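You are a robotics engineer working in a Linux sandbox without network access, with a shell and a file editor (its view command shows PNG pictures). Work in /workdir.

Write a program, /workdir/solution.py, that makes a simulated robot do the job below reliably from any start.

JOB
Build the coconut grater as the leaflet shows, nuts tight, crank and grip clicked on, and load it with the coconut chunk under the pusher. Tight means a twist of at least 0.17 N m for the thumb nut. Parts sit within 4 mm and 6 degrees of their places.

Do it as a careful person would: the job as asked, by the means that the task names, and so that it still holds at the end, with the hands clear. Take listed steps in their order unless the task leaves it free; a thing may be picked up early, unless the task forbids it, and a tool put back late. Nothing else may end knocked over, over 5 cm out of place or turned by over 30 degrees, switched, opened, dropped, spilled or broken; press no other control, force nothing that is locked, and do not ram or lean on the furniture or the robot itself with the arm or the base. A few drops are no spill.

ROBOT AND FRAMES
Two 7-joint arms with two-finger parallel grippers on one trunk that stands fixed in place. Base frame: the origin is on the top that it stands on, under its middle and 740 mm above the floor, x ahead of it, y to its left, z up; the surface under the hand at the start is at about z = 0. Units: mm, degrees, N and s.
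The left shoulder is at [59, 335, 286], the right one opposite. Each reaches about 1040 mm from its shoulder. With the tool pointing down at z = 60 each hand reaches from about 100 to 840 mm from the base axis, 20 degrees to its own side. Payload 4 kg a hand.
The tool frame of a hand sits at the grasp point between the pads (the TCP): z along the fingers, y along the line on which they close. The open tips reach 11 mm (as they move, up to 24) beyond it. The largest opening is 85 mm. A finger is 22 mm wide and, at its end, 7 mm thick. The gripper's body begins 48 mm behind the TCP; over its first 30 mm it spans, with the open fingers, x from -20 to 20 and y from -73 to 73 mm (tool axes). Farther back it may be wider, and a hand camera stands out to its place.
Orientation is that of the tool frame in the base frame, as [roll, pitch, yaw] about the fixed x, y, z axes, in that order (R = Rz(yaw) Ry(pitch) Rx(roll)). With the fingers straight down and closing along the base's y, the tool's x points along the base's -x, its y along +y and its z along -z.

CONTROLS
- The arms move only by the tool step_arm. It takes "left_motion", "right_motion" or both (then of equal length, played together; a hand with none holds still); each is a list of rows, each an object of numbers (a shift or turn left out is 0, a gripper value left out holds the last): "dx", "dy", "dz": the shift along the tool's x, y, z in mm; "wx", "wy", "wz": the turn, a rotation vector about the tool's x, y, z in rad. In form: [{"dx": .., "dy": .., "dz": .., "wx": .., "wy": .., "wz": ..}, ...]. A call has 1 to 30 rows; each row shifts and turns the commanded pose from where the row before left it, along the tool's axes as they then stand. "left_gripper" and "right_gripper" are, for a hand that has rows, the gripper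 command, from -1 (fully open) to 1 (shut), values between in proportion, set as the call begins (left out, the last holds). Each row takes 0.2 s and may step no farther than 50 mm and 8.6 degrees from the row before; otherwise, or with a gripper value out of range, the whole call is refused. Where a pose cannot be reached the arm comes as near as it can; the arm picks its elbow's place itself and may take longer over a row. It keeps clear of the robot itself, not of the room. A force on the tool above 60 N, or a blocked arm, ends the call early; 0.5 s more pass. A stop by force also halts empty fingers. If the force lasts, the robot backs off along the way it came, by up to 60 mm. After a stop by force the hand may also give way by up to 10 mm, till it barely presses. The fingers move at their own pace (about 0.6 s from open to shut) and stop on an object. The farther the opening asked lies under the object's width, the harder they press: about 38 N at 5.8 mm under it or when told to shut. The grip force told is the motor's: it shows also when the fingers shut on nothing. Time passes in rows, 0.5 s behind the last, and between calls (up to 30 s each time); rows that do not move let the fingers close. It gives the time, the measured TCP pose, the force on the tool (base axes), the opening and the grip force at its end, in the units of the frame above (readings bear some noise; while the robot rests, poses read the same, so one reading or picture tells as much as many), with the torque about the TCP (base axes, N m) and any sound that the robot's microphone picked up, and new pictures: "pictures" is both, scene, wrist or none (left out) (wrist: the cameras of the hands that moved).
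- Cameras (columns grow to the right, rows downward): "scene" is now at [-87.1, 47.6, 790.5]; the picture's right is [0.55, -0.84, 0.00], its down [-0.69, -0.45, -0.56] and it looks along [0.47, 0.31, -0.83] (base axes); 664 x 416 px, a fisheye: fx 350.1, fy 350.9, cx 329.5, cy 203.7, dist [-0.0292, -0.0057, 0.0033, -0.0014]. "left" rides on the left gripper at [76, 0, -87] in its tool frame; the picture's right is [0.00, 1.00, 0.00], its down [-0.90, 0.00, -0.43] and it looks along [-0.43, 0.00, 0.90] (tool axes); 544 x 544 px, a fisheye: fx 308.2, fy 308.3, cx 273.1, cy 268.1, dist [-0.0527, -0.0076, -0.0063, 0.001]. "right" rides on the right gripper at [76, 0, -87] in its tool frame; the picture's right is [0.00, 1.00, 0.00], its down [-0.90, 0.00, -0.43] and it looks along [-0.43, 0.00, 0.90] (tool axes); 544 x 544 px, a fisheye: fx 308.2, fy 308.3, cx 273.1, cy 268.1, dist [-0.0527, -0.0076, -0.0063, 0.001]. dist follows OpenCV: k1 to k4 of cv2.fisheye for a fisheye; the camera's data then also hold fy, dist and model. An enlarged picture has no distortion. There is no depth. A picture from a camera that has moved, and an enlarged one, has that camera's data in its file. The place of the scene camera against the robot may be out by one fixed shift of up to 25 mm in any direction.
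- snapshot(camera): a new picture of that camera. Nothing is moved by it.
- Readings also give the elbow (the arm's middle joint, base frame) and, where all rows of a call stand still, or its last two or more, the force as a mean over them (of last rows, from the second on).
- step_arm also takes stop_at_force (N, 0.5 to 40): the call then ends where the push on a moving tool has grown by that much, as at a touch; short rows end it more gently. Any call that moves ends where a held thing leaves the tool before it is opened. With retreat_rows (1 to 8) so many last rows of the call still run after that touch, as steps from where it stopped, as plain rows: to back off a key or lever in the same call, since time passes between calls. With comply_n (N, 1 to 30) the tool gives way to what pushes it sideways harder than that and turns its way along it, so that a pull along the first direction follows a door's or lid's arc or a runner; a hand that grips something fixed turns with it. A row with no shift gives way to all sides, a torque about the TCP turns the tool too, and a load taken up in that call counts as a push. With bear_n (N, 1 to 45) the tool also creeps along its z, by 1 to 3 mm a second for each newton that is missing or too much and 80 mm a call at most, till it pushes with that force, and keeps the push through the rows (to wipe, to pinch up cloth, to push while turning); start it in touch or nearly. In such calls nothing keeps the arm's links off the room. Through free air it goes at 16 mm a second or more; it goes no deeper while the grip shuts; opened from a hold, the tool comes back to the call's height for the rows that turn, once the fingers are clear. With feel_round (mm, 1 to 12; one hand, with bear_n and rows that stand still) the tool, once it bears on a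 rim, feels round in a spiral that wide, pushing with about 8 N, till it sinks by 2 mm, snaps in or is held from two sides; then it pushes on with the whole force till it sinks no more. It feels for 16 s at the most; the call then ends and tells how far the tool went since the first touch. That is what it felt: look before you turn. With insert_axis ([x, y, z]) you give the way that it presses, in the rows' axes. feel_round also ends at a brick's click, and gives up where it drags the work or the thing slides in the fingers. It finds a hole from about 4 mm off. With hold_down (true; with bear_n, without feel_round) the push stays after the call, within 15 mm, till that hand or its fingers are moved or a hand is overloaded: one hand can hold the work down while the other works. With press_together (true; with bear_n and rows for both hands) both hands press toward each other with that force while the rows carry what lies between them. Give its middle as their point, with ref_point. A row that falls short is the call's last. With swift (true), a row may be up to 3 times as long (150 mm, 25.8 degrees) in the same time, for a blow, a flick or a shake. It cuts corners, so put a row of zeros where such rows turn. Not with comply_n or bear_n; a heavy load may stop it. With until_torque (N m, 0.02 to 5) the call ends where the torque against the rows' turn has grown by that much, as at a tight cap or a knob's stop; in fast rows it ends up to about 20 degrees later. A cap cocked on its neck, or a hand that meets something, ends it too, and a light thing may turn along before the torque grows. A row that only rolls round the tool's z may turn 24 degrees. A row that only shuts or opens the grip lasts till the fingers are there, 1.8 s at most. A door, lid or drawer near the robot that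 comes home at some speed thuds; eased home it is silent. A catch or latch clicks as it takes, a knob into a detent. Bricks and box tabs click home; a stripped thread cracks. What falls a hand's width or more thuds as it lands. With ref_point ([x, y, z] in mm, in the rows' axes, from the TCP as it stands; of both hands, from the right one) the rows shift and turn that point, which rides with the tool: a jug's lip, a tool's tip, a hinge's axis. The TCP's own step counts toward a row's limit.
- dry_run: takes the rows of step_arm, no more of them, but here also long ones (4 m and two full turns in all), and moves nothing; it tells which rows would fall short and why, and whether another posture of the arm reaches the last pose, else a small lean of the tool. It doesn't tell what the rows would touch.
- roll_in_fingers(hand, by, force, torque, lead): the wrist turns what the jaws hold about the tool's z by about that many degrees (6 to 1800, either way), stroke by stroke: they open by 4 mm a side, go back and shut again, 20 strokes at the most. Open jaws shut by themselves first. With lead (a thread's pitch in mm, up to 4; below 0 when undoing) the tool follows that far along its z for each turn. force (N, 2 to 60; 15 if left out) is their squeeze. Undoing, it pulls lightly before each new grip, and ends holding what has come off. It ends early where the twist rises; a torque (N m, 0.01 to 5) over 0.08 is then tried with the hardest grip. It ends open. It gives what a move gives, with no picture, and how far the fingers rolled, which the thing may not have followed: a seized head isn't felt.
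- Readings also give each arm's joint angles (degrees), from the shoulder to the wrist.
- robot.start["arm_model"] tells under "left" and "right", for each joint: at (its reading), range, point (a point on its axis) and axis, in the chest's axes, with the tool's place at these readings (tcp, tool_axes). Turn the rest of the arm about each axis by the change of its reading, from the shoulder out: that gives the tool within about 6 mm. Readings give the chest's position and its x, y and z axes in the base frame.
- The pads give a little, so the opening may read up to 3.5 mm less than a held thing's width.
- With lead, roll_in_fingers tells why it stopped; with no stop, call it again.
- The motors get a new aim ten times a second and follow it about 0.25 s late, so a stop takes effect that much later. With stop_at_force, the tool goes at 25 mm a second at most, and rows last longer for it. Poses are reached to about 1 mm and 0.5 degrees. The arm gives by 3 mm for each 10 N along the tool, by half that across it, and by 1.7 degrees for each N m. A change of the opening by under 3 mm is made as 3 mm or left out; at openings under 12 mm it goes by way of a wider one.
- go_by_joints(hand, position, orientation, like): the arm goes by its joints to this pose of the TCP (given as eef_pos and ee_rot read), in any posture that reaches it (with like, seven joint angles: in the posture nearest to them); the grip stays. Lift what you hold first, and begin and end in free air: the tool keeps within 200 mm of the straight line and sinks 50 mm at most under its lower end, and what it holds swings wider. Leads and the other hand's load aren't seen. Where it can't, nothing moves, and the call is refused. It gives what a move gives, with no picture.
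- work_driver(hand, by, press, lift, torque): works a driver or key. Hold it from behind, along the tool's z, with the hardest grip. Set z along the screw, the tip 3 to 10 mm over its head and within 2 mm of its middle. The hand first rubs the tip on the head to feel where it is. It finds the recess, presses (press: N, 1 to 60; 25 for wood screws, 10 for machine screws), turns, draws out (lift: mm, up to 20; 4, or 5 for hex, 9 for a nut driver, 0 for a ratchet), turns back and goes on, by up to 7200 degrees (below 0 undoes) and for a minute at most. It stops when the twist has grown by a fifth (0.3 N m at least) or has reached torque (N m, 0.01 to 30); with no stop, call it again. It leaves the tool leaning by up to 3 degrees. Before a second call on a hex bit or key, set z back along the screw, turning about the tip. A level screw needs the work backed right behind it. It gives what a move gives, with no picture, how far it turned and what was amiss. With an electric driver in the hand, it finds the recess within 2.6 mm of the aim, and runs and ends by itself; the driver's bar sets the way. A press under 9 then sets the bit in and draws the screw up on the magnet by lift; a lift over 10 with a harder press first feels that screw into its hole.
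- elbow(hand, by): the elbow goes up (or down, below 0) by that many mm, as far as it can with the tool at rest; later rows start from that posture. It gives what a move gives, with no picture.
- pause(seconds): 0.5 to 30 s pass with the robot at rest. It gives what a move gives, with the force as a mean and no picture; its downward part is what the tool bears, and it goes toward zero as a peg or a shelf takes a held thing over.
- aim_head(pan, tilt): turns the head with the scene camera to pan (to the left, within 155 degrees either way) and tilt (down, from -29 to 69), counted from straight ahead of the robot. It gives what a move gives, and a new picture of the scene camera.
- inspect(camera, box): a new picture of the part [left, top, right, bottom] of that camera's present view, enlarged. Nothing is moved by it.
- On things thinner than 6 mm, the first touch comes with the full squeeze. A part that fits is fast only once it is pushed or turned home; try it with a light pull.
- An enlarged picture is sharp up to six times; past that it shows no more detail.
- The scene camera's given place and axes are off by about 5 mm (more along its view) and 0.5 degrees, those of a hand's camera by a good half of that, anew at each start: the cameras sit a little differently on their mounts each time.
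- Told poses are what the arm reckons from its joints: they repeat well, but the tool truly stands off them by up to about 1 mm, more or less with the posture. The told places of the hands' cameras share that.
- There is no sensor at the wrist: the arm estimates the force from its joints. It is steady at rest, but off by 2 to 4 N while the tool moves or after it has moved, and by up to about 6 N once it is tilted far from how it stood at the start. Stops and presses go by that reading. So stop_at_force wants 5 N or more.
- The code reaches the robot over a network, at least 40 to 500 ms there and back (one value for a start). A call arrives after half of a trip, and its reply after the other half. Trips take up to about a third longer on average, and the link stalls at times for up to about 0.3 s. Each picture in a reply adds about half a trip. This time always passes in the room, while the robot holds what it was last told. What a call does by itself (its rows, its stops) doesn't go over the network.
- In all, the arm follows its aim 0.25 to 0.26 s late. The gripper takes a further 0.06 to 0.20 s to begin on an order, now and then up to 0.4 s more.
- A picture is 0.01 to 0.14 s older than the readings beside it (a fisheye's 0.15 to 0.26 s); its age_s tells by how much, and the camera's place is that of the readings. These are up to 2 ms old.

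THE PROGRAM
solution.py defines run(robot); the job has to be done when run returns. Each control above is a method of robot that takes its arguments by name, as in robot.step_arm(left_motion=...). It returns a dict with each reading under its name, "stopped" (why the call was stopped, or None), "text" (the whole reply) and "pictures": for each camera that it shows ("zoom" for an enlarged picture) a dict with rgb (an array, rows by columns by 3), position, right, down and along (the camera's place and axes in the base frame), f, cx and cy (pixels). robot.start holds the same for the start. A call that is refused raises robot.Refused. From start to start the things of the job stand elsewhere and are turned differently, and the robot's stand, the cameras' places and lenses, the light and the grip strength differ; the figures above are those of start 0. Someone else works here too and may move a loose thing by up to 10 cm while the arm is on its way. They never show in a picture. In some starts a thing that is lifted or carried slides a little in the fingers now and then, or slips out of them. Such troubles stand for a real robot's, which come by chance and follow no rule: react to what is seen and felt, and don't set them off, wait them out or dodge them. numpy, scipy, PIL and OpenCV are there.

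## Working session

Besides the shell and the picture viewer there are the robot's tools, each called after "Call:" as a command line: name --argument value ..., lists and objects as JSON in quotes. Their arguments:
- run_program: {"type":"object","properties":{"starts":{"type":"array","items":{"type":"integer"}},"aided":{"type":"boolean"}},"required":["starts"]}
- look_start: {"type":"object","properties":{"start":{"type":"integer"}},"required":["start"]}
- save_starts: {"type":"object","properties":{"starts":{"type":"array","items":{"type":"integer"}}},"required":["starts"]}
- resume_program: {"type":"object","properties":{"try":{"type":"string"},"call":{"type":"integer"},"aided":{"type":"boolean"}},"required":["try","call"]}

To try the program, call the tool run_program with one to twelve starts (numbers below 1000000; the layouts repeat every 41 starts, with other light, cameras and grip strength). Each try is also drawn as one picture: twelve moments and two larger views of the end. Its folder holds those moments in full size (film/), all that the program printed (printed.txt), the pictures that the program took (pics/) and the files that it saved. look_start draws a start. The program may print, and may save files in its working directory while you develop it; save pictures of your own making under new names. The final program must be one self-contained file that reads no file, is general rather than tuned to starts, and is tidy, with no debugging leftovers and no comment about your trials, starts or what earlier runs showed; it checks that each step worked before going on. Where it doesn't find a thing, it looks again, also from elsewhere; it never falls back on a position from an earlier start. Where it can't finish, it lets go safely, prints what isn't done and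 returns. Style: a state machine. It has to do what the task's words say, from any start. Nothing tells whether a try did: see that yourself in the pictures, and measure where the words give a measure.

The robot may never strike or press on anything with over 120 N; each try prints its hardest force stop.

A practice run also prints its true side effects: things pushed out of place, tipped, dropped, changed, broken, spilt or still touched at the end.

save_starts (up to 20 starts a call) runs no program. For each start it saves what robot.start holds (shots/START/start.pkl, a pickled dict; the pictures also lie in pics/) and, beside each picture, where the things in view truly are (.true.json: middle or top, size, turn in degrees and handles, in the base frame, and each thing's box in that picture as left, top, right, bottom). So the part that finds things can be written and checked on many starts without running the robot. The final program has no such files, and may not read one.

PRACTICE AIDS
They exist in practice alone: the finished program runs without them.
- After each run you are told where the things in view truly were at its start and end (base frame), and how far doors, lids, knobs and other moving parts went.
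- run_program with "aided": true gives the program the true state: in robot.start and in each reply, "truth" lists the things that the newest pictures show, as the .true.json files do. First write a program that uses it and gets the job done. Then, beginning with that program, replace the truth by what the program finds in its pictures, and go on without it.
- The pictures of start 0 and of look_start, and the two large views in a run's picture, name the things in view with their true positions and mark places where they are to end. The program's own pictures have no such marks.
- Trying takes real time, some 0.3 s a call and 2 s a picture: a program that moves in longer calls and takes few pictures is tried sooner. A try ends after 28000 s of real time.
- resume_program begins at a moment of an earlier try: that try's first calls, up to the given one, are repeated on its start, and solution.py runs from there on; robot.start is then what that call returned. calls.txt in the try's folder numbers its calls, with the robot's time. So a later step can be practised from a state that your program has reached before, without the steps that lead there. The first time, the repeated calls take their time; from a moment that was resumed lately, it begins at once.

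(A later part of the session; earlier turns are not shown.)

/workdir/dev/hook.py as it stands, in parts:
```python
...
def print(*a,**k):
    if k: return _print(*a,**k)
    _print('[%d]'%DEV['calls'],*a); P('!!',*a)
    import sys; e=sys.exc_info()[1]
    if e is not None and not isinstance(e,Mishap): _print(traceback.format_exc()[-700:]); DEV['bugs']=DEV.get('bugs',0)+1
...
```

Call:
run_program --starts '[29,30,31,32,33,34,35,36,37,38,39,40]'

```text
start 29: the program ran to its end; ended at 1291 s after 657 calls; force stops 0; side effects: none; picture: runs/053_start29/film.png
truly, at the start (base frame, mm): green grater base middle [371.0, 251.0, 23.0], turned -4.0 degrees; white catch bowl middle [501.0, 499.0, 21.0], turned 19.0 degrees; square post middle [505.0, 277.0, 51.0], turned -85.0 degrees; lock pin middle [520.0, 110.0, 9.0], turned 163.0 degrees; drum cradle middle [387.0, 389.0, 35.0], turned -89.0 degrees; grater drum middle [246.0, 46.0, 46.0], turned 16.0 degrees; feed hood middle [359.0, 482.0, 39.0], turned -89.0 degrees; coconut chunk middle [317.0, 17.0, 12.0], turned -11.0 degrees; wooden pusher middle [237.0, 324.0, 35.0], turned 9.0 degrees; thumb nut middle [376.0, 2.0, 12.0], turned -136.0 degrees; thumb nut middle [126.0, 77.0, 12.0], turned -132.0 degrees; grater crank middle [460.0, 30.0, 11.0], turned 7.0 degrees; crank grip middle [325.0, 141.0, 11.0], turned -11.0 degrees; brass top nut middle [380.0, -70.0, 11.0], turned -90.0 degrees; rusty cone middle [450.0, -70.0, 26.0], turned -90.0 degrees; pimento mill middle [400.0, -180.0, 81.0], turned -90.0 degrees
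truly, at the end (base frame, mm): green grater base middle [371.0, 251.0, 23.0], turned -4.0 degrees; white catch bowl middle [338.0, 254.0, 37.0], turned -167.0 degrees; square post middle [411.0, 248.0, 67.0], turned 176.0 degrees; lock pin middle [410.0, 239.0, 32.0], turned -5.0 degrees; drum cradle middle [410.0, 249.0, 136.0], turned -4.0 degrees; grater drum middle [422.0, 248.0, 151.0], turned -93.0 degrees; feed hood middle [411.0, 248.0, 190.0], turned -4.0 degrees; coconut chunk middle [410.0, 245.0, 187.0], turned -4.0 degrees; wooden pusher middle [411.0, 246.0, 234.0], turned -4.0 degrees; thumb nut middle [406.0, 193.0, 171.0], turned -155.0 degrees; thumb nut middle [415.0, 305.0, 171.0], turned 92.0 degrees; grater crank middle [470.0, 245.0, 117.0], turned 118.0 degrees; crank grip middle [486.0, 244.0, 82.0], turned -93.0 degrees
grasp: the grater drum is not where it was
The grater is built and loaded.

start 30: the program ran to its end; ended at 727 s after 355 calls; force stops 0; side effects: none; picture: runs/053_start30/film.png
truly, at the start (base frame, mm): green grater base middle [486.0, 153.0, 23.0], turned 91.0 degrees; white catch bowl middle [430.0, 424.0, 21.0], turned 7.0 degrees; square post middle [372.0, 180.0, 51.0], turned -80.0 degrees; lock pin middle [167.0, 200.0, 9.0], turned -68.0 degrees; drum cradle middle [374.0, 304.0, 35.0], turned 94.0 degrees; grater drum middle [320.0, 81.0, 46.0], turned 75.0 degrees; feed hood middle [279.0, 449.0, 39.0], turned 115.0 degrees; coconut chunk middle [129.0, 129.0, 12.0], turned -67.0 degrees; wooden pusher middle [132.0, -71.0, 35.0], turned -86.0 degrees; thumb nut middle [236.0, 315.0, 12.0], turned 72.0 degrees; thumb nut middle [326.0, 239.0, 12.0], turned -111.0 degrees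; grater crank middle [384.0, -38.0, 11.0], turned 173.0 degrees; crank grip middle [287.0, 176.0, 11.0], turned 1.0 degrees; coconut grater leaflet middle [673.0, 247.0, 133.0], turned -88.0 degrees; rusty cone middle [450.0, -170.0, 26.0], turned -90.0 degrees; brass top nut middle [380.0, -170.0, 11.0], turned -90.0 degrees
truly, at the end (base frame, mm): green grater base middle [486.0, 153.0, 23.0], turned 91.0 degrees; white catch bowl middle [486.0, 121.0, 37.0], turned -23.0 degrees; square post middle [486.0, 193.0, 67.0], turned 91.0 degrees; lock pin middle [167.0, 200.0, 9.0], turned -68.0 degrees; drum cradle middle [374.0, 304.0, 35.0], turned 94.0 degrees; grater drum middle [311.0, 69.0, 25.0], turned -135.0 degrees; feed hood middle [279.0, 449.0, 39.0], turned 115.0 degrees; coconut chunk middle [244.0, -18.0, 12.0], turned 0.0 degrees; wooden pusher middle [132.0, -71.0, 35.0], turned -86.0 degrees; thumb nut middle [159.0, 34.0, 12.0], turned 102.0 degrees; thumb nut middle [333.0, 172.0, 12.0], turned -111.0 degrees; grater crank middle [384.0, -38.0, 11.0], turned 173.0 degrees; crank grip middle [519.0, -59.0, 11.0], turned -4.0 degrees
the right camera is used as told
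study: what was taken for the base is something else
grasp: the catch bowl is not where it was
grasp: the grater drum is not where it was
Not done: lock pin, drum cradle, grater drum, feed hood, thumb nut, thumb nut, crank, crank grip, coconut chunk, pusher

start 31: the program ran to its end; ended at 1447 s after 661 calls; force stops 0; side effects: none; picture: runs/053_start31/film.png
truly, at the start (base frame, mm): green grater base middle [421.0, 105.0, 23.0], turned -103.0 degrees; white catch bowl middle [508.0, 342.0, 21.0], turned 129.0 degrees; square post middle [404.0, 290.0, 51.0], turned -140.0 degrees; lock pin middle [144.0, -73.0, 9.0], turned -137.0 degrees; drum cradle middle [199.0, 326.0, 35.0], turned -70.0 degrees; grater drum middle [244.0, -54.0, 46.0], turned 69.0 degrees; feed hood middle [200.0, 142.0, 39.0], turned 10.0 degrees; coconut chunk middle [534.0, 217.0, 12.0], turned 39.0 degrees; wooden pusher middle [545.0, 53.0, 35.0], turned -72.0 degrees; thumb nut middle [338.0, -97.0, 12.0], turned -166.0 degrees; thumb nut middle [274.0, 143.0, 12.0], turned -88.0 degrees; grater crank middle [455.0, -64.0, 11.0], turned 145.0 degrees; crank grip middle [540.0, -73.0, 11.0], turned -106.0 degrees; rusty cone middle [450.0, -220.0, 26.0], turned -90.0 degrees; pimento mill middle [400.0, -330.0, 81.0], turned -90.0 degrees; brass top nut middle [380.0, -220.0, 11.0], turned -90.0 degrees
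truly, at the end (base frame, mm): green grater base middle [421.0, 105.0, 23.0], turned -103.0 degrees; white catch bowl middle [429.0, 137.0, 37.0], turned 144.0 degrees; square post middle [412.0, 66.0, 67.0], turned 77.0 degrees; lock pin middle [403.0, 68.0, 32.0], turned -102.0 degrees; drum cradle middle [413.0, 66.0, 136.0], turned -103.0 degrees; grater drum middle [410.0, 54.0, 151.0], turned 168.0 degrees; feed hood middle [412.0, 65.0, 190.0], turned -103.0 degrees; coconut chunk middle [408.0, 65.0, 187.0], turned -13.0 degrees; wooden pusher middle [410.0, 65.0, 234.0], turned -103.0 degrees; thumb nut middle [467.0, 53.0, 171.0], turned -90.0 degrees; thumb nut middle [358.0, 78.0, 171.0], turned -143.0 degrees; grater crank middle [399.0, 7.0, 117.0], turned 148.0 degrees; crank grip middle [395.0, -8.0, 82.0], turned -14.0 degrees
align: the crank has moved
align: the crank has moved
The grater is built and loaded.

start 32: the program ran to its end; ended at 1325 s after 675 calls; force stops 0; side effects: none; picture: runs/053_start32/film.png
truly, at the start (base frame, mm): green grater base middle [370.0, 195.0, 23.0], turned -90.0 degrees; white catch bowl middle [245.0, 473.0, 21.0], turned -91.0 degrees; square post middle [440.0, 361.0, 51.0], turned -11.0 degrees; lock pin middle [242.0, 49.0, 9.0], turned 103.0 degrees; drum cradle middle [220.0, 354.0, 35.0], turned 92.0 degrees; grater drum middle [172.0, -86.0, 46.0], turned 102.0 degrees; feed hood middle [117.0, 156.0, 39.0], turned -61.0 degrees; coconut chunk middle [466.0, 81.0, 12.0], turned 94.0 degrees; wooden pusher middle [401.0, 63.0, 35.0], turned 117.0 degrees; thumb nut middle [368.0, 12.0, 12.0], turned 97.0 degrees; thumb nut middle [319.0, 42.0, 12.0], turned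 162.0 degrees; grater crank middle [421.0, -82.0, 11.0], turned 41.0 degrees; crank grip middle [142.0, 289.0, 11.0], turned -170.0 degrees; coconut grater leaflet middle [598.0, 197.0, 133.0], turned -91.0 degrees; rusty cone middle [400.0, -170.0, 26.0], turned -90.0 degrees; brass top nut middle [330.0, -170.0, 11.0], turned -90.0 degrees
truly, at the end (base frame, mm): green grater base middle [370.0, 195.0, 23.0], turned -90.0 degrees; white catch bowl middle [371.0, 230.0, 37.0], turned -38.0 degrees; square post middle [371.0, 155.0, 67.0], turned -90.0 degrees; lock pin middle [361.0, 155.0, 32.0], turned -90.0 degrees; drum cradle middle [371.0, 156.0, 136.0], turned -90.0 degrees; grater drum middle [371.0, 141.0, 151.0], turned 0.0 degrees; feed hood middle [370.0, 155.0, 190.0], turned -90.0 degrees; coconut chunk middle [368.0, 155.0, 187.0], turned 90.0 degrees; wooden pusher middle [369.0, 155.0, 234.0], turned -90.0 degrees; thumb nut middle [427.0, 156.0, 171.0], turned 108.0 degrees; thumb nut middle [315.0, 155.0, 171.0], turned 122.0 degrees; grater crank middle [370.0, 93.0, 118.0], turned 178.0 degrees; crank grip middle [370.0, 77.0, 82.0], turned -180.0 degrees
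grasp: the crank or something beside it met the fingers
lift: the right arm did not get through (stopped in row 7 (right hand): the held thing left the tool; the commanded pose is now the measured one)
insert: the crank grip stopped 16 mm short of its seat
The grater is built and loaded.

start 33: the program ran to its end; ended at 1227 s after 659 calls; force stops 0; side effects: none; picture: runs/053_start33/film.png
truly, at the start (base frame, mm): green grater base middle [370.0, 263.0, 23.0], turned 5.0 degrees; white catch bowl middle [483.0, 516.0, 21.0], turned -108.0 degrees; square post middle [379.0, 560.0, 51.0], turned 176.0 degrees; lock pin middle [223.0, 242.0, 9.0], turned 150.0 degrees; drum cradle middle [476.0, 383.0, 35.0], turned 85.0 degrees; grater drum middle [521.0, 262.0, 46.0], turned 159.0 degrees; feed hood middle [313.0, 436.0, 39.0], turned 83.0 degrees; coconut chunk middle [198.0, 497.0, 12.0], turned 162.0 degrees; wooden pusher middle [189.0, 54.0, 35.0], turned 173.0 degrees; thumb nut middle [252.0, 29.0, 12.0], turned 176.0 degrees; thumb nut middle [303.0, 46.0, 12.0], turned 73.0 degrees; grater crank middle [424.0, -3.0, 11.0], turned 174.0 degrees; crank grip middle [407.0, 140.0, 11.0], turned 152.0 degrees; rusty cone middle [450.0, -120.0, 26.0], turned -90.0 degrees; brass top nut middle [380.0, -120.0, 11.0], turned -90.0 degrees; coconut grater leaflet middle [677.0, 265.0, 133.0], turned -91.0 degrees
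truly, at the end (base frame, mm): green grater base middle [370.0, 263.0, 23.0], turned 5.0 degrees; white catch bowl middle [337.0, 262.0, 37.0], turned -132.0 degrees; square post middle [410.0, 267.0, 67.0], turned 5.0 degrees; lock pin middle [411.0, 258.0, 32.0], turned 5.0 degrees; drum cradle middle [410.0, 268.0, 136.0], turned 5.0 degrees; grater drum middle [422.0, 269.0, 150.0], turned -85.0 degrees; feed hood middle [410.0, 267.0, 190.0], turned 5.0 degrees; coconut chunk middle [412.0, 269.0, 187.0], turned -84.0 degrees; wooden pusher middle [409.0, 269.0, 234.0], turned 95.0 degrees; thumb nut middle [415.0, 212.0, 171.0], turned -128.0 degrees; thumb nut middle [405.0, 324.0, 171.0], turned 165.0 degrees; grater crank middle [470.0, 272.0, 117.0], turned -87.0 degrees; crank grip middle [486.0, 272.0, 82.0], turned 95.0 degrees
lift: the left arm did not get through (stopped in row 6 (left hand): the held thing left the tool; the commanded pose is now the measured one)
carry: the left arm was stopped on its way (stopped (left hand): the held thing left the tool; the commanded pose is now the measured one)
The grater is built and loaded.

start 34: the program ran to its end; ended at 1325 s after 661 calls; force stops 0; side effects: none; picture: runs/053_start34/film.png
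truly, at the start (base frame, mm): green grater base middle [449.0, 106.0, 23.0], turned -80.0 degrees; white catch bowl middle [423.0, 349.0, 21.0], turned 75.0 degrees; square post middle [556.0, 148.0, 51.0], turned 92.0 degrees; lock pin middle [142.0, -134.0, 9.0], turned -74.0 degrees; drum cradle middle [120.0, 174.0, 35.0], turned 0.0 degrees; grater drum middle [344.0, -88.0, 46.0], turned 115.0 degrees; feed hood middle [207.0, 399.0, 39.0], turned 76.0 degrees; coconut chunk middle [306.0, 86.0, 12.0], turned -80.0 degrees; wooden pusher middle [332.0, 188.0, 35.0], turned -59.0 degrees; thumb nut middle [155.0, -45.0, 12.0], turned -96.0 degrees; thumb nut middle [265.0, 169.0, 12.0], turned -15.0 degrees; grater crank middle [210.0, 73.0, 11.0], turned 175.0 degrees; crank grip middle [296.0, 287.0, 11.0], turned 112.0 degrees; rusty cone middle [450.0, -220.0, 26.0], turned -90.0 degrees; brass top nut middle [380.0, -220.0, 11.0], turned -90.0 degrees; scrap tin middle [260.0, -255.0, 11.0], turned -90.0 degrees
truly, at the end (base frame, mm): green grater base middle [449.0, 106.0, 23.0], turned -80.0 degrees; white catch bowl middle [444.0, 137.0, 37.0], turned 117.0 degrees; square post middle [456.0, 66.0, 67.0], turned 100.0 degrees; lock pin middle [447.0, 65.0, 32.0], turned -80.0 degrees; drum cradle middle [457.0, 67.0, 136.0], turned -80.0 degrees; grater drum middle [459.0, 53.0, 150.0], turned -170.0 degrees; feed hood middle [456.0, 66.0, 190.0], turned -80.0 degrees; coconut chunk middle [461.0, 62.0, 187.0], turned -80.0 degrees; wooden pusher middle [458.0, 66.0, 234.0], turned -79.0 degrees; thumb nut middle [512.0, 77.0, 171.0], turned -59.0 degrees; thumb nut middle [401.0, 57.0, 171.0], turned -73.0 degrees; grater crank middle [468.0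, 6.0, 117.0], turned 13.0 degrees; crank grip middle [473.0, -9.0, 82.0], turned 9.0 degrees
lift: the right arm did not get through (stopped in row 4 (right hand): the held thing left the tool; the commanded pose is now the measured one)
The grater is built and loaded.

start 35: the program ran to its end; ended at 1340 s after 682 calls; force stops 0; side effects: none; picture: runs/053_start35/film.png
truly, at the start (base frame, mm): green grater base middle [400.0, 104.0, 23.0], turned 180.0 degrees; white catch bowl middle [464.0, 341.0, 21.0], turned 17.0 degrees; square post middle [366.0, 264.0, 51.0], turned 143.0 degrees; lock pin middle [167.0, -96.0, 9.0], turned -131.0 degrees; drum cradle middle [146.0, 174.0, 35.0], turned 170.0 degrees; grater drum middle [356.0, -194.0, 46.0], turned -32.0 degrees; feed hood middle [217.0, 323.0, 39.0], turned -55.0 degrees; coconut chunk middle [180.0, -15.0, 12.0], turned -113.0 degrees; wooden pusher middle [451.0, -28.0, 35.0], turned -67.0 degrees; thumb nut middle [365.0, -57.0, 12.0], turned -180.0 degrees; thumb nut middle [275.0, -40.0, 12.0], turned -27.0 degrees; grater crank middle [457.0, -174.0, 11.0], turned 41.0 degrees; crank grip middle [368.0, 205.0, 11.0], turned 34.0 degrees; coconut grater leaflet middle [634.0, 130.0, 133.0], turned -90.0 degrees; rusty cone middle [400.0, -270.0, 26.0], turned -90.0 degrees; brass top nut middle [330.0, -270.0, 11.0], turned -90.0 degrees
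truly, at the end (base frame, mm): green grater base middle [400.0, 104.0, 23.0], turned 180.0 degrees; white catch bowl middle [434.0, 105.0, 37.0], turned 169.0 degrees; square post middle [360.0, 103.0, 67.0], turned 180.0 degrees; lock pin middle [360.0, 113.0, 32.0], turned 180.0 degrees; drum cradle middle [361.0, 103.0, 136.0], turned 180.0 degrees; grater drum middle [346.0, 103.0, 151.0], turned 89.0 degrees; feed hood middle [360.0, 103.0, 190.0], turned -180.0 degrees; coconut chunk middle [359.0, 107.0, 187.0], turned -88.0 degrees; wooden pusher middle [359.0, 105.0, 234.0], turned -90.0 degrees; thumb nut middle [361.0, 159.0, 171.0], turned 169.0 degrees; thumb nut middle [361.0, 47.0, 171.0], turned 2.0 degrees; grater crank middle [299.0, 101.0, 117.0], turned -69.0 degrees; crank grip middle [283.0, 100.0, 82.0], turned 93.0 degrees
grasp: the crank or something beside it met the fingers
The grater is built and loaded.

start 36: the program ran to its end; ended at 1222 s after 635 calls; force stops 0; side effects: none; picture: runs/053_start36/film.png
truly, at the start (base frame, mm): green grater base middle [415.0, 163.0, 23.0], turned 90.0 degrees; white catch bowl middle [507.0, 406.0, 21.0], turned 46.0 degrees; square post middle [332.0, 464.0, 51.0], turned 84.0 degrees; lock pin middle [229.0, 147.0, 9.0], turned 164.0 degrees; drum cradle middle [124.0, 142.0, 35.0], turned 94.0 degrees; grater drum middle [160.0, -13.0, 46.0], turned 96.0 degrees; feed hood middle [233.0, 326.0, 39.0], turned -63.0 degrees; coconut chunk middle [381.0, 406.0, 12.0], turned 130.0 degrees; wooden pusher middle [246.0, -20.0, 35.0], turned 28.0 degrees; thumb nut middle [367.0, 32.0, 12.0], turned -106.0 degrees; thumb nut middle [412.0, -62.0, 12.0],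 turned -32.0 degrees; grater crank middle [342.0, -132.0, 11.0], turned -119.0 degrees; crank grip middle [341.0, -41.0, 11.0], turned -96.0 degrees; rusty cone middle [450.0, -220.0, 26.0], turned -90.0 degrees; brass top nut middle [380.0, -220.0, 11.0], turned -90.0 degrees; coconut grater leaflet middle [684.0, 180.0, 133.0], turned -90.0 degrees
truly, at the end (base frame, mm): green grater base middle [415.0, 163.0, 23.0], turned 90.0 degrees; white catch bowl middle [415.0, 130.0, 37.0], turned 76.0 degrees; square post middle [415.0, 203.0, 67.0], turned 90.0 degrees; lock pin middle [425.0, 203.0, 32.0], turned 88.0 degrees; drum cradle middle [414.0, 203.0, 136.0], turned 90.0 degrees; grater drum middle [414.0, 214.0, 150.0], turned 1.0 degrees; feed hood middle [415.0, 204.0, 190.0], turned 90.0 degrees; wooden pusher middle [416.0, 204.0, 234.0], turned 90.0 degrees; thumb nut middle [470.0, 203.0, 171.0], turned -153.0 degrees; thumb nut middle [358.0, 203.0, 171.0], turned 32.0 degrees; grater crank middle [413.0, 262.0, 117.0], turned -174.0 degrees; crank grip middle [411.0, 278.0, 82.0], turned 2.0 degrees
grasp: the crank is not where it was
The grater is built and loaded.

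start 37: the program ran to its end; ended at 1202 s after 654 calls; force stops 0; side effects: none; picture: runs/053_start37/film.png
truly, at the start (base frame, mm): green grater base middle [395.0, 211.0, 23.0], turned -93.0 degrees; white catch bowl middle [490.0, 523.0, 21.0], turned 167.0 degrees; square post middle [495.0, 139.0, 51.0], turned 11.0 degrees; lock pin middle [299.0, 369.0, 9.0], turned 178.0 degrees; drum cradle middle [203.0, 390.0, 35.0], turned -49.0 degrees; grater drum middle [349.0, 25.0, 46.0], turned -88.0 degrees; feed hood middle [380.0, 486.0, 39.0], turned 4.0 degrees; coconut chunk middle [440.0, 349.0, 12.0], turned 104.0 degrees; wooden pusher middle [284.0, 126.0, 35.0], turned 54.0 degrees; thumb nut middle [227.0, -44.0, 12.0], turned 101.0 degrees; thumb nut middle [282.0, -61.0, 12.0], turned -174.0 degrees; grater crank middle [489.0, 15.0, 11.0], turned -42.0 degrees; crank grip middle [389.0, 364.0, 11.0], turned 66.0 degrees; rusty cone middle [450.0, -120.0, 26.0], turned -90.0 degrees; brass top nut middle [380.0, -120.0, 11.0], turned -90.0 degrees; pimento mill middle [400.0, -230.0, 81.0], turned -90.0 degrees
truly, at the end (base frame, mm): green grater base middle [395.0, 211.0, 23.0], turned -93.0 degrees; white catch bowl middle [396.0, 245.0, 37.0], turned -107.0 degrees; square post middle [393.0, 172.0, 67.0], turned -93.0 degrees; lock pin middle [384.0, 172.0, 32.0], turned -92.0 degrees; drum cradle middle [394.0, 172.0, 136.0], turned -93.0 degrees; grater drum middle [393.0, 161.0, 150.0], turned 176.0 degrees; feed hood middle [393.0, 172.0, 190.0], turned -93.0 degrees; coconut chunk middle [396.0, 175.0, 187.0], turned 87.0 degrees; wooden pusher middle [395.0, 173.0, 234.0], turned 177.0 degrees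; thumb nut middle [338.0, 175.0, 171.0], turned 172.0 degrees; thumb nut middle [450.0, 169.0, 171.0], turned 106.0 degrees; grater crank middle [390.0, 113.0, 117.0], turned 167.0 degrees; crank grip middle [389.0, 97.0, 82.0], turned -3.0 degrees
The grater is built and loaded.

start 38: the program ran to its end; ended at 1512 s after 691 calls; force stops 0; side effects: none; picture: runs/053_start38/film.png
truly, at the start (base frame, mm): green grater base middle [382.0, 160.0, 23.0], turned -2.0 degrees; white catch bowl middle [473.0, 419.0, 21.0], turned 179.0 degrees; square post middle [390.0, 47.0, 51.0], turned -75.0 degrees; lock pin middle [191.0, 271.0, 9.0], turned -18.0 degrees; drum cradle middle [363.0, 288.0, 35.0], turned -94.0 degrees; grater drum middle [389.0, -100.0, 46.0], turned 163.0 degrees; feed hood middle [235.0, 393.0, 39.0], turned -98.0 degrees; coconut chunk middle [354.0, 414.0, 12.0], turned -64.0 degrees; wooden pusher middle [184.0, -143.0, 35.0], turned 104.0 degrees; thumb nut middle [257.0, -56.0, 12.0], turned -86.0 degrees; thumb nut middle [359.0, -11.0, 12.0], turned 9.0 degrees; grater crank middle [466.0, -15.0, 11.0], turned -69.0 degrees; crank grip middle [138.0, -46.0, 11.0], turned -45.0 degrees; coconut grater leaflet middle [663.0, 164.0, 133.0], turned -88.0 degrees; brass top nut middle [380.0, -220.0, 11.0], turned -90.0 degrees; rusty cone middle [450.0, -220.0, 26.0], turned -90.0 degrees
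truly, at the end (base frame, mm): green grater base middle [382.0, 160.0, 23.0], turned -2.0 degrees; white catch bowl middle [351.0, 161.0, 37.0], turned 172.0 degrees; square post middle [422.0, 158.0, 67.0], turned -2.0 degrees; lock pin middle [422.0, 149.0, 32.0], turned -2.0 degrees; drum cradle middle [422.0, 158.0, 136.0], turned -2.0 degrees; grater drum middle [433.0, 157.0, 151.0], turned -91.0 degrees; feed hood middle [422.0, 157.0, 190.0], turned -2.0 degrees; coconut chunk middle [422.0, 154.0, 187.0], turned 175.0 degrees; wooden pusher middle [423.0, 155.0, 234.0], turned 178.0 degrees; thumb nut middle [424.0, 214.0, 171.0], turned 161.0 degrees; thumb nut middle [420.0, 102.0, 171.0], turned 21.0 degrees; grater crank middle [481.0, 156.0, 118.0], turned 95.0 degrees; crank grip middle [497.0, 157.0, 82.0], turned -92.0 degrees
lift: the left arm did not get through (stopped in row 6 (left hand): the held thing left the tool; the commanded pose is now the measured one)
The grater is built and loaded.

start 39: the program ran to its end; ended at 1197 s after 619 calls; force stops 0; side effects: none; picture: runs/053_start39/film.png
truly, at the start (base frame, mm): green grater base middle [353.0, 148.0, 23.0], turned -87.0 degrees; white catch bowl middle [414.0, 416.0, 21.0], turned 145.0 degrees; square post middle [358.0, -42.0, 51.0], turned 76.0 degrees; lock pin middle [123.0, 125.0, 9.0], turned -129.0 degrees; drum cradle middle [239.0, 213.0, 35.0], turned 176.0 degrees; grater drum middle [345.0, 308.0, 46.0], turned 163.0 degrees; feed hood middle [222.0, 393.0, 39.0], turned 136.0 degrees; coconut chunk middle [136.0, 257.0, 12.0], turned 39.0 degrees; wooden pusher middle [119.0, 12.0, 35.0], turned 112.0 degrees; thumb nut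 middle [472.0, -18.0, 12.0], turned -152.0 degrees; thumb nut middle [460.0, 233.0, 12.0], turned -39.0 degrees; grater crank middle [356.0, -143.0, 11.0], turned 169.0 degrees; crank grip middle [146.0, 201.0, 11.0], turned 14.0 degrees; coconut grater leaflet middle [610.0, 181.0, 133.0], turned -91.0 degrees; rusty cone middle [400.0, -220.0, 26.0], turned -90.0 degrees; brass top nut middle [330.0, -220.0, 11.0], turned -90.0 degrees
truly, at the end (base frame, mm): green grater base middle [353.0, 148.0, 23.0], turned -87.0 degrees; white catch bowl middle [351.0, 180.0, 37.0], turned -153.0 degrees; square post middle [355.0, 108.0, 67.0], turned 93.0 degrees; lock pin middle [345.0, 108.0, 32.0], turned -89.0 degrees; drum cradle middle [355.0, 108.0, 136.0], turned -88.0 degrees; grater drum middle [355.0, 95.0, 150.0], turned -177.0 degrees; feed hood middle [354.0, 107.0, 190.0], turned -87.0 degrees; wooden pusher middle [356.0, 106.0, 234.0], turned 3.0 degrees; thumb nut middle [411.0, 110.0, 171.0], turned -176.0 degrees; thumb nut middle [299.0, 105.0, 171.0], turned -139.0 degrees; grater crank middle [359.0, 47.0, 117.0], turned 7.0 degrees; crank grip middle [361.0, 31.0, 82.0], turned -17.0 degrees
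insert: the thumb nut stopped 9 mm short of its seat
The grater is built and loaded.

start 40: the program ran to its end; ended at 1346 s after 704 calls; force stops 0; side effects: none; picture: runs/053_start40/film.png
truly, at the start (base frame, mm): green grater base middle [454.0, 198.0, 23.0], turned -2.0 degrees; white catch bowl middle [476.0, 431.0, 21.0], turned 80.0 degrees; square post middle [487.0, 517.0, 51.0], turned -140.0 degrees; lock pin middle [250.0, 70.0, 9.0], turned 3.0 degrees; drum cradle middle [340.0, 369.0, 35.0], turned -101.0 degrees; grater drum middle [534.0, 87.0, 46.0], turned 106.0 degrees; feed hood middle [306.0, 473.0, 39.0], turned -83.0 degrees; coconut chunk middle [431.0, 83.0, 12.0], turned 38.0 degrees; wooden pusher middle [121.0, 221.0, 35.0], turned -158.0 degrees; thumb nut middle [283.0, 247.0, 12.0], turned -145.0 degrees; thumb nut middle [194.0, -100.0, 12.0], turned -3.0 degrees; grater crank middle [300.0, -8.0, 11.0], turned 89.0 degrees; crank grip middle [226.0, 172.0, 11.0], turned -18.0 degrees; rusty cone middle [450.0, -170.0, 26.0], turned -90.0 degrees; brass top nut middle [380.0, -170.0, 11.0], turned -90.0 degrees; scrap tin middle [260.0, -205.0, 11.0], turned -90.0 degrees
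truly, at the end (base frame, mm): green grater base middle [423.0, 194.0, 23.0], turned -14.0 degrees; white catch bowl middle [392.0, 202.0, 37.0], turned -173.0 degrees; square post middle [462.0, 185.0, 67.0], turned 166.0 degrees; lock pin middle [460.0, 176.0, 32.0], turned -13.0 degrees; drum cradle middle [462.0, 185.0, 136.0], turned -14.0 degrees; grater drum middle [473.0, 182.0, 151.0], turned -104.0 degrees; feed hood middle [462.0, 184.0, 190.0], turned -13.0 degrees; coconut chunk middle [462.0, 180.0, 187.0], turned 77.0 degrees; wooden pusher middle [461.0, 182.0, 234.0], turned 167.0 degrees; thumb nut middle [448.0, 131.0, 171.0], turned 158.0 degrees; thumb nut middle [475.0, 239.0, 171.0], turned 27.0 degrees; grater crank middle [520.0, 172.0, 117.0], turned 87.0 degrees; crank grip middle [536.0, 170.0, 82.0], turned -103.0 degrees
insert: the post stopped 29 mm short of its seat
grasp: the lock pin is not where it was
insert: the thumb nut stopped 8 mm short of its seat
The grater is built and loaded.
```

```bash
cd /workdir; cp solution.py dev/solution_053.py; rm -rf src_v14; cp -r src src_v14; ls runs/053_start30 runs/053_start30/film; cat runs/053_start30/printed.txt
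```

```text
runs/053_start30:
calls.txt
film
film.png
pics
printed.txt
solution.py

runs/053_start30/film:
00_0s.png
01_32s.png
02_68s.png
03_104s.png
04_137s.png
05_176s.png
06_227s.png
07_296s.png
08_371s.png
09_487s.png
10_603s.png
11_727s.png
the right camera is used as told
study: what was taken for the base is something else
grasp: the catch bowl is not where it was
grasp: the grater drum is not where it was
Not done: lock pin, drum cradle, grater drum, feed hood, thumb nut, thumb nut, crank, crank grip, coconut chunk, pusher
```

View /workdir/runs/053_start30/film.png

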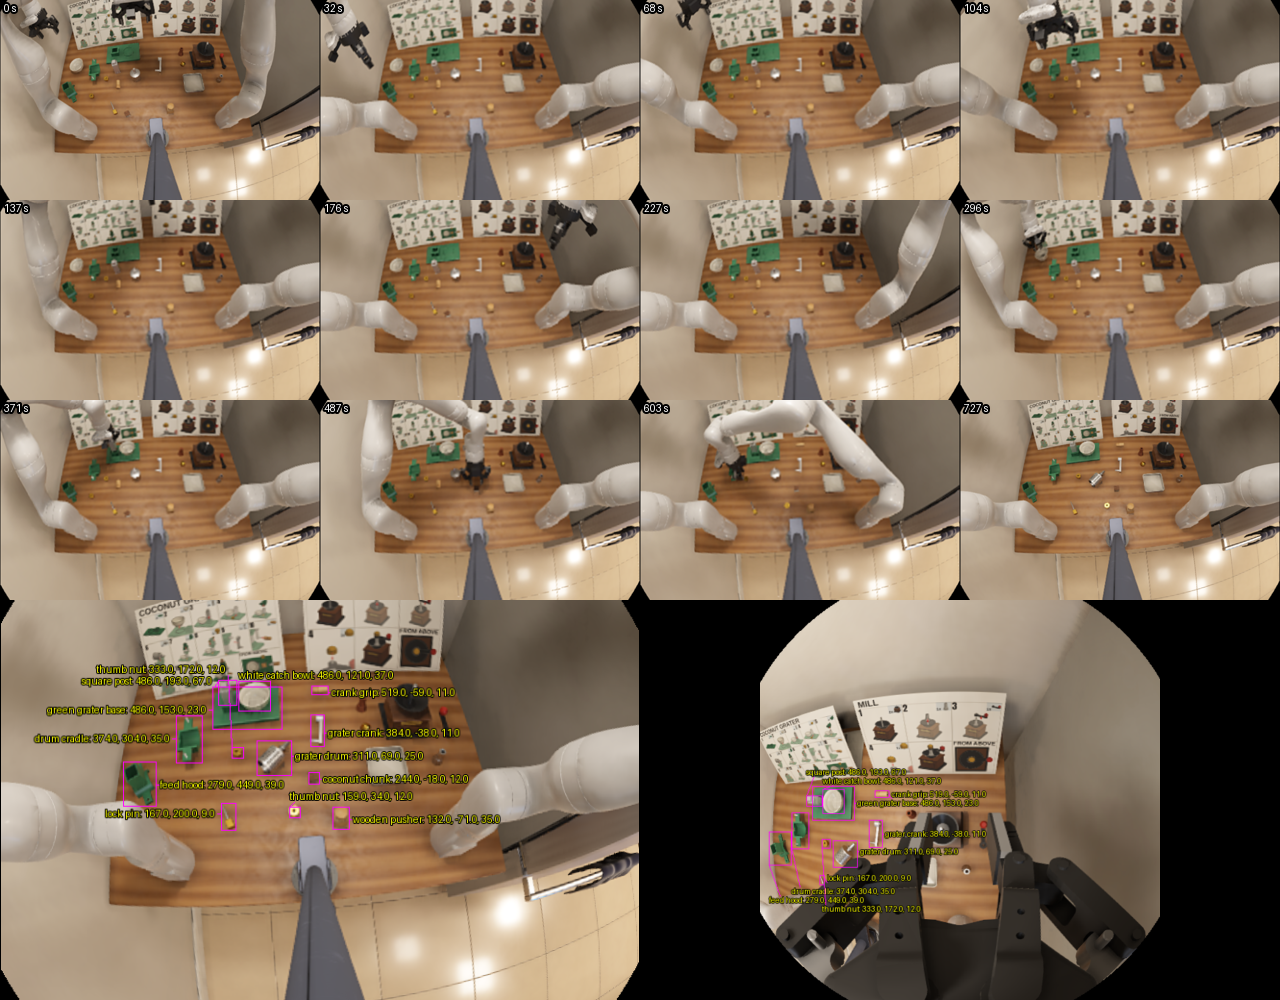

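View /workdir/runs/053_start39/film.png

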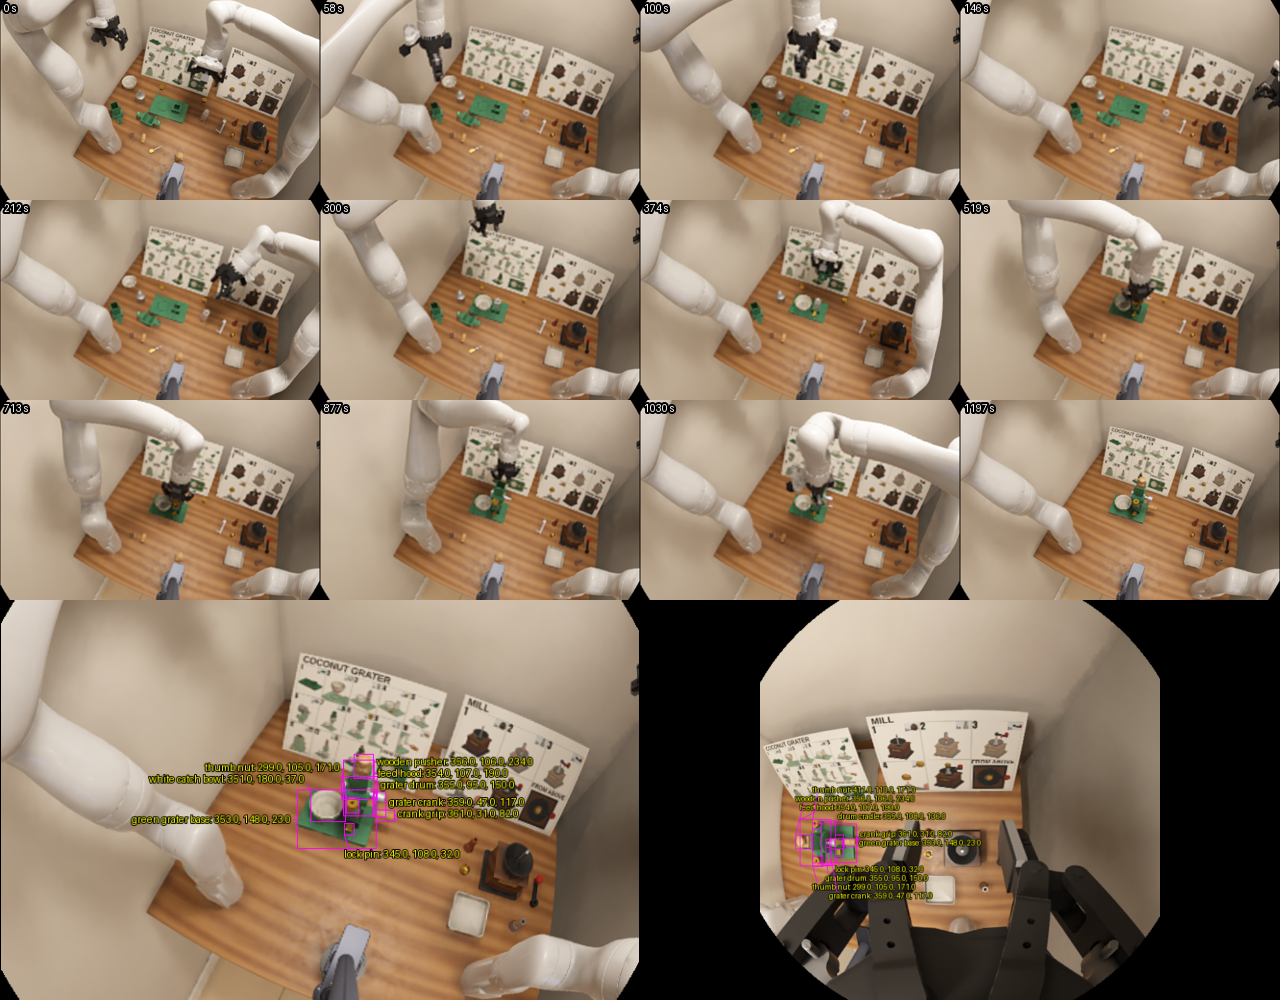

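```bash
cd /workdir; export OMP_NUM_THREADS=1; cat > dev/meas.py <<'EOF'
# usage: python3 dev/meas.py file   (lines: start: truly-at-end text)
import re,sys,numpy as np
for line in open(sys.argv[1]):
    s,rest=line.split(':',1)
    it=[(n.strip(),np.array(eval(p)),float(t)) for n,p,t in re.findall(r'([a-z ]+) middle (\[[^\]]*\]), turned (-?[\d.]+)',rest)]
    b=it[0]; a=np.radians(b[2]); R=np.array([[np.cos(a),np.sin(a)],[-np.sin(a),np.cos(a)]])
    print(s,' '.join('%s(%.0f,%.0f,%.0f)'%(n.split()[-1][:5],*(R@(p-b[1])[:2]),p[2]) for n,p,t in it[1:]))
EOF
cat > /tmp/e53.txt <<'EOF'
29: green grater base middle [371.0, 251.0, 23.0], turned -4.0 degrees; white catch bowl middle [338.0, 254.0, 37.0], turned -167.0 degrees; square post middle [411.0, 248.0, 67.0], turned 176.0 degrees; lock pin middle [410.0, 239.0, 32.0], turned -5.0 degrees; drum cradle middle [410.0, 249.0, 136.0], turned -4.0 degrees; grater drum middle [422.0, 248.0, 151.0], turned -93.0 degrees; feed hood middle [411.0, 248.0, 190.0], turned -4.0 degrees; grater crank middle [470.0, 245.0, 117.0], turned 118.0 degrees; crank grip middle [486.0, 244.0, 82.0], turned -93.0 degrees
31: green grater base middle [421.0, 105.0, 23.0], turned -103.0 degrees; white catch bowl middle [429.0, 137.0, 37.0], turned 144.0 degrees; square post middle [412.0, 66.0, 67.0], turned 77.0 degrees; lock pin middle [403.0, 68.0, 32.0], turned -102.0 degrees; drum cradle middle [413.0, 66.0, 136.0], turned -103.0 degrees; grater drum middle [410.0, 54.0, 151.0], turned 168.0 degrees; feed hood middle [412.0, 65.0, 190.0], turned -103.0 degrees; grater crank middle [399.0, 7.0, 117.0], turned 148.0 degrees; crank grip middle [395.0, -8.0, 82.0], turned -14.0 degrees
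32: green grater base middle [370.0, 195.0, 23.0], turned -90.0 degrees; white catch bowl middle [371.0, 230.0, 37.0], turned -38.0 degrees; square post middle [371.0, 155.0, 67.0], turned -90.0 degrees; lock pin middle [361.0, 155.0, 32.0], turned -90.0 degrees; drum cradle middle [371.0, 156.0, 136.0], turned -90.0 degrees; grater drum middle [371.0, 141.0, 151.0], turned 0.0 degrees; feed hood middle [370.0, 155.0, 190.0], turned -90.0 degrees; grater crank middle [370.0, 93.0, 118.0], turned 178.0 degrees; crank grip middle [370.0, 77.0, 82.0], turned -180.0 degrees
33: green grater base middle [370.0, 263.0, 23.0], turned 5.0 degrees; white catch bowl middle [337.0, 262.0, 37.0], turned -132.0 degrees; square post middle [410.0, 267.0, 67.0], turned 5.0 degrees; lock pin middle [411.0, 258.0, 32.0], turned 5.0 degrees; drum cradle middle [410.0, 268.0, 136.0], turned 5.0 degrees; grater drum middle [422.0, 269.0, 150.0], turned -85.0 degrees; feed hood middle [410.0, 267.0, 190.0], turned 5.0 degrees; grater crank middle [470.0, 272.0, 117.0], turned -87.0 degrees; crank grip middle [486.0, 272.0, 82.0], turned 95.0 degrees
34: green grater base middle [449.0, 106.0, 23.0], turned -80.0 degrees; white catch bowl middle [444.0, 137.0, 37.0], turned 117.0 degrees; square post middle [456.0, 66.0, 67.0], turned 100.0 degrees; lock pin middle [447.0, 65.0, 32.0], turned -80.0 degrees; drum cradle middle [457.0, 67.0, 136.0], turned -80.0 degrees; grater drum middle [459.0, 53.0, 150.0], turned -170.0 degrees; feed hood middle [456.0, 66.0, 190.0], turned -80.0 degrees; grater crank middle [468.0, 6.0, 117.0], turned 13.0 degrees; crank grip middle [473.0, -9.0, 82.0], turned 9.0 degrees
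35: green grater base middle [400.0, 104.0, 23.0], turned 180.0 degrees; white catch bowl middle [434.0, 105.0, 37.0], turned 169.0 degrees; square post middle [360.0, 103.0, 67.0], turned 180.0 degrees; lock pin middle [360.0, 113.0, 32.0], turned 180.0 degrees; drum cradle middle [361.0, 103.0, 136.0], turned 180.0 degrees; grater drum middle [346.0, 103.0, 151.0], turned 89.0 degrees; feed hood middle [360.0, 103.0, 190.0], turned -180.0 degrees; grater crank middle [299.0, 101.0, 117.0], turned -69.0 degrees; crank grip middle [283.0, 100.0, 82.0], turned 93.0 degrees
36: green grater base middle [415.0, 163.0, 23.0], turned 90.0 degrees; white catch bowl middle [415.0, 130.0, 37.0], turned 76.0 degrees; square post middle [415.0, 203.0, 67.0], turned 90.0 degrees; lock pin middle [425.0, 203.0, 32.0], turned 88.0 degrees; drum cradle middle [414.0, 203.0, 136.0], turned 90.0 degrees; grater drum middle [414.0, 214.0, 150.0], turned 1.0 degrees; feed hood middle [415.0, 204.0, 190.0], turned 90.0 degrees; grater crank middle [413.0, 262.0, 117.0], turned -174.0 degrees; crank grip middle [411.0, 278.0, 82.0], turned 2.0 degrees
37: green grater base middle [395.0, 211.0, 23.0], turned -93.0 degrees; white catch bowl middle [396.0, 245.0, 37.0], turned -107.0 degrees; square post middle [393.0, 172.0, 67.0], turned -93.0 degrees; lock pin middle [384.0, 172.0, 32.0], turned -92.0 degrees; drum cradle middle [394.0, 172.0, 136.0], turned -93.0 degrees; grater drum middle [393.0, 161.0, 150.0], turned 176.0 degrees; feed hood middle [393.0, 172.0, 190.0], turned -93.0 degrees; grater crank middle [390.0, 113.0, 117.0], turned 167.0 degrees; crank grip middle [389.0, 97.0, 82.0], turned -3.0 degrees
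38: green grater base middle [382.0, 160.0, 23.0], turned -2.0 degrees; white catch bowl middle [351.0, 161.0, 37.0], turned 172.0 degrees; square post middle [422.0, 158.0, 67.0], turned -2.0 degrees; lock pin middle [422.0, 149.0, 32.0], turned -2.0 degrees; drum cradle middle [422.0, 158.0, 136.0], turned -2.0 degrees; grater drum middle [433.0, 157.0, 151.0], turned -91.0 degrees; feed hood middle [422.0, 157.0, 190.0], turned -2.0 degrees; grater crank middle [481.0, 156.0, 118.0], turned 95.0 degrees; crank grip middle [497.0, 157.0, 82.0], turned -92.0 degrees
39: green grater base middle [353.0, 148.0, 23.0], turned -87.0 degrees; white catch bowl middle [351.0, 180.0, 37.0], turned -153.0 degrees; square post middle [355.0, 108.0, 67.0], turned 93.0 degrees; lock pin middle [345.0, 108.0, 32.0], turned -89.0 degrees; drum cradle middle [355.0, 108.0, 136.0], turned -88.0 degrees; grater drum middle [355.0, 95.0, 150.0], turned -177.0 degrees; feed hood middle [354.0, 107.0, 190.0], turned -87.0 degrees; grater crank middle [359.0, 47.0, 117.0], turned 7.0 degrees; crank grip middle [361.0, 31.0, 82.0], turned -17.0 degrees
40: green grater base middle [423.0, 194.0, 23.0], turned -14.0 degrees; white catch bowl middle [392.0, 202.0, 37.0], turned -173.0 degrees; square post middle [462.0, 185.0, 67.0], turned 166.0 degrees; lock pin middle [460.0, 176.0, 32.0], turned -13.0 degrees; drum cradle middle [462.0, 185.0, 136.0], turned -14.0 degrees; grater drum middle [473.0, 182.0, 151.0], turned -104.0 degrees; feed hood middle [462.0, 184.0, 190.0], turned -13.0 degrees; grater crank middle [520.0, 172.0, 117.0], turned 87.0 degrees; crank grip middle [536.0, 170.0, 82.0], turned -103.0 degrees
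EOF
python3 dev/meas.py /tmp/e53.txt; grep -n "Part(" src/h_scene.py | cut -c1-220; cat dev/build.py; cat dev/e29.py; grep -n "wrap(" dev/hook.py
```

```text
29 bowl(-33,1,37) post(40,-0,67) pin(40,-9,32) cradl(39,1,136) drum(51,1,151) hood(40,-0,190) crank(99,1,117) grip(115,1,82)
31 bowl(-33,1,37) post(40,0,67) pin(40,-9,32) cradl(40,1,136) drum(52,1,151) hood(41,0,190) crank(100,1,117) grip(116,0,82)
32 bowl(-35,1,37) post(40,1,67) pin(40,-9,32) cradl(39,1,136) drum(54,1,151) hood(40,-0,190) crank(102,-0,118) grip(118,-0,82)
33 bowl(-33,2,37) post(40,0,67) pin(40,-9,32) cradl(40,1,136) drum(52,1,150) hood(40,0,190) crank(100,0,117) grip(116,-1,82)
34 bowl(-31,0,37) post(41,-0,67) pin(40,-9,32) cradl(40,1,136) drum(54,1,150) hood(41,-0,190) crank(102,1,117) grip(117,4,82)
35 bowl(-34,-1,37) post(40,1,67) pin(40,-9,32) cradl(39,1,136) drum(54,1,151) hood(40,1,190) crank(101,3,117) grip(117,4,82)
36 bowl(-33,-0,37) post(40,0,67) pin(40,-10,32) cradl(40,1,136) drum(51,1,150) hood(41,0,190) crank(99,2,117) grip(115,4,82)
37 bowl(-34,-1,37) post(39,0,67) pin(40,-9,32) cradl(39,1,136) drum(50,1,150) hood(39,0,190) crank(98,0,117) grip(114,-0,82)
38 bowl(-31,-0,37) post(40,-1,67) pin(40,-10,32) cradl(40,-1,136) drum(51,-1,151) hood(40,-2,190) crank(99,-1,118) grip(115,1,82)
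39 bowl(-32,-0,37) post(40,-0,67) pin(40,-10,32) cradl(40,-0,136) drum(53,-1,150) hood(41,-1,190) crank(101,1,117) grip(117,2,82)
40 bowl(-32,0,37) post(40,1,67) pin(40,-9,32) cradl(40,1,136) drum(51,0,151) hood(40,-0,190) crank(99,2,117) grip(115,4,82)
106:    base = Part(kinds['base'], fitted=True, play=(2, 2, 0.5, 0, 0, 1))
107:    bowl = Part(kinds['bowl'], base, shift(-33, 0, 16), 5)
108:    post = Part(kinds['post'], base, shift(40, 0, 16), 30, play=(0.6, 0.6, 0.4, 0.6, 0.6, 1.2))
109:    pin = Part(kinds['pin'], base, shift(40, -23.5, 32) @ turn(X, 90), 49, Y, 'slides', play=(0.8, 0.8, 1.5, 1, 1, 6))
110:    cradle = Part(kinds['cradle'], post, shift(0, 0, 85), 16, peg=22, play=(1.2, 1.2, 0.6, 1.5, 1.5, 3.5))
111:    drum = Part(kinds['drum'], cradle, shift(-34, 0, 49.3) @ turn(Y, 90), 25, play=(0.6, 0.6, 1.5, 0.8, 0.8, 0))
112:    hood = Part(kinds['hood'], cradle, shift(0, 0, 49.5), 25, play=(0.8, 0.8, 0.6, 0.7, 0.7, 1))
113:    nuts = [Part(kinds['nut'], cradle, shift(0, y, 57.5), 12.5, fastening='screws', turns=about_z(2), peg=10)
115:    crank = Part(kinds['crank'], drum, shift(0, 0, 78.5), 14, fastening='clicks', swings=True, peg=22,
117:    grip = Part(kinds['grip'], crank, shift(69, 0, 9.2), 22.5, fastening='clicks', peg=22)
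118:    chunk = Part(kinds['chunk'], hood, shift(0, 0, 24.5), 54, fastening='drops', play=(3.5, 3.5, 1.2, 5, 5, 6), slack=10)
119:    pusher = Part(kinds['pusher'], hood, shift(0, 0, 48.2), 30, fastening='drops', play=(1.2, 1.2, 1.5, 2, 2, 3), slack=5)
"""build.py [dev|exp.py] [run:start:call[:STATE]]  -> solution.py ; no args = final program"""
import sys,glob,pickle,base64,zlib
src=''.join(open(f).read() for f in sorted(glob.glob('/workdir/src/*.py')))
args=sys.argv[1:]
if args:
    src+=open('/workdir/dev/hook.py').read()
    for a in args:
        if a.endswith('.py'): src+='\n'+open('/workdir/dev/'+a).read()
        elif ':' in a:
            r,s,c,*st=a.split(':'); d=glob.glob(f'/workdir/runs/{int(r):03d}_start{s}')[0]
            f=sorted(glob.glob(f'{d}/state_{int(c):04d}_{st[0] if st else "*"}.pkl'))[0]; print(f)
            blob=dict(first=pickle.load(open(d+'/first.pkl','rb')),state=open(f,'rb').read())
            src+='\nBLOB=%r\n'%base64.b64encode(zlib.compress(pickle.dumps(blob))).decode()
compile(src,'solution.py','exec')
open('/workdir/solution.py','w').write(src); print(len(src.split('\n')),'lines')
DEV.update(mishaps=16,cpu=1500,simtime=3200)
176:        out.append('%s%s y%.0f t%s'%(name,((t['centre']-want)@B[:3,:3]).round().astype(int).tolist(),wrap(t['yaw']-b[0]['yaw']),t['tilt']))
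```

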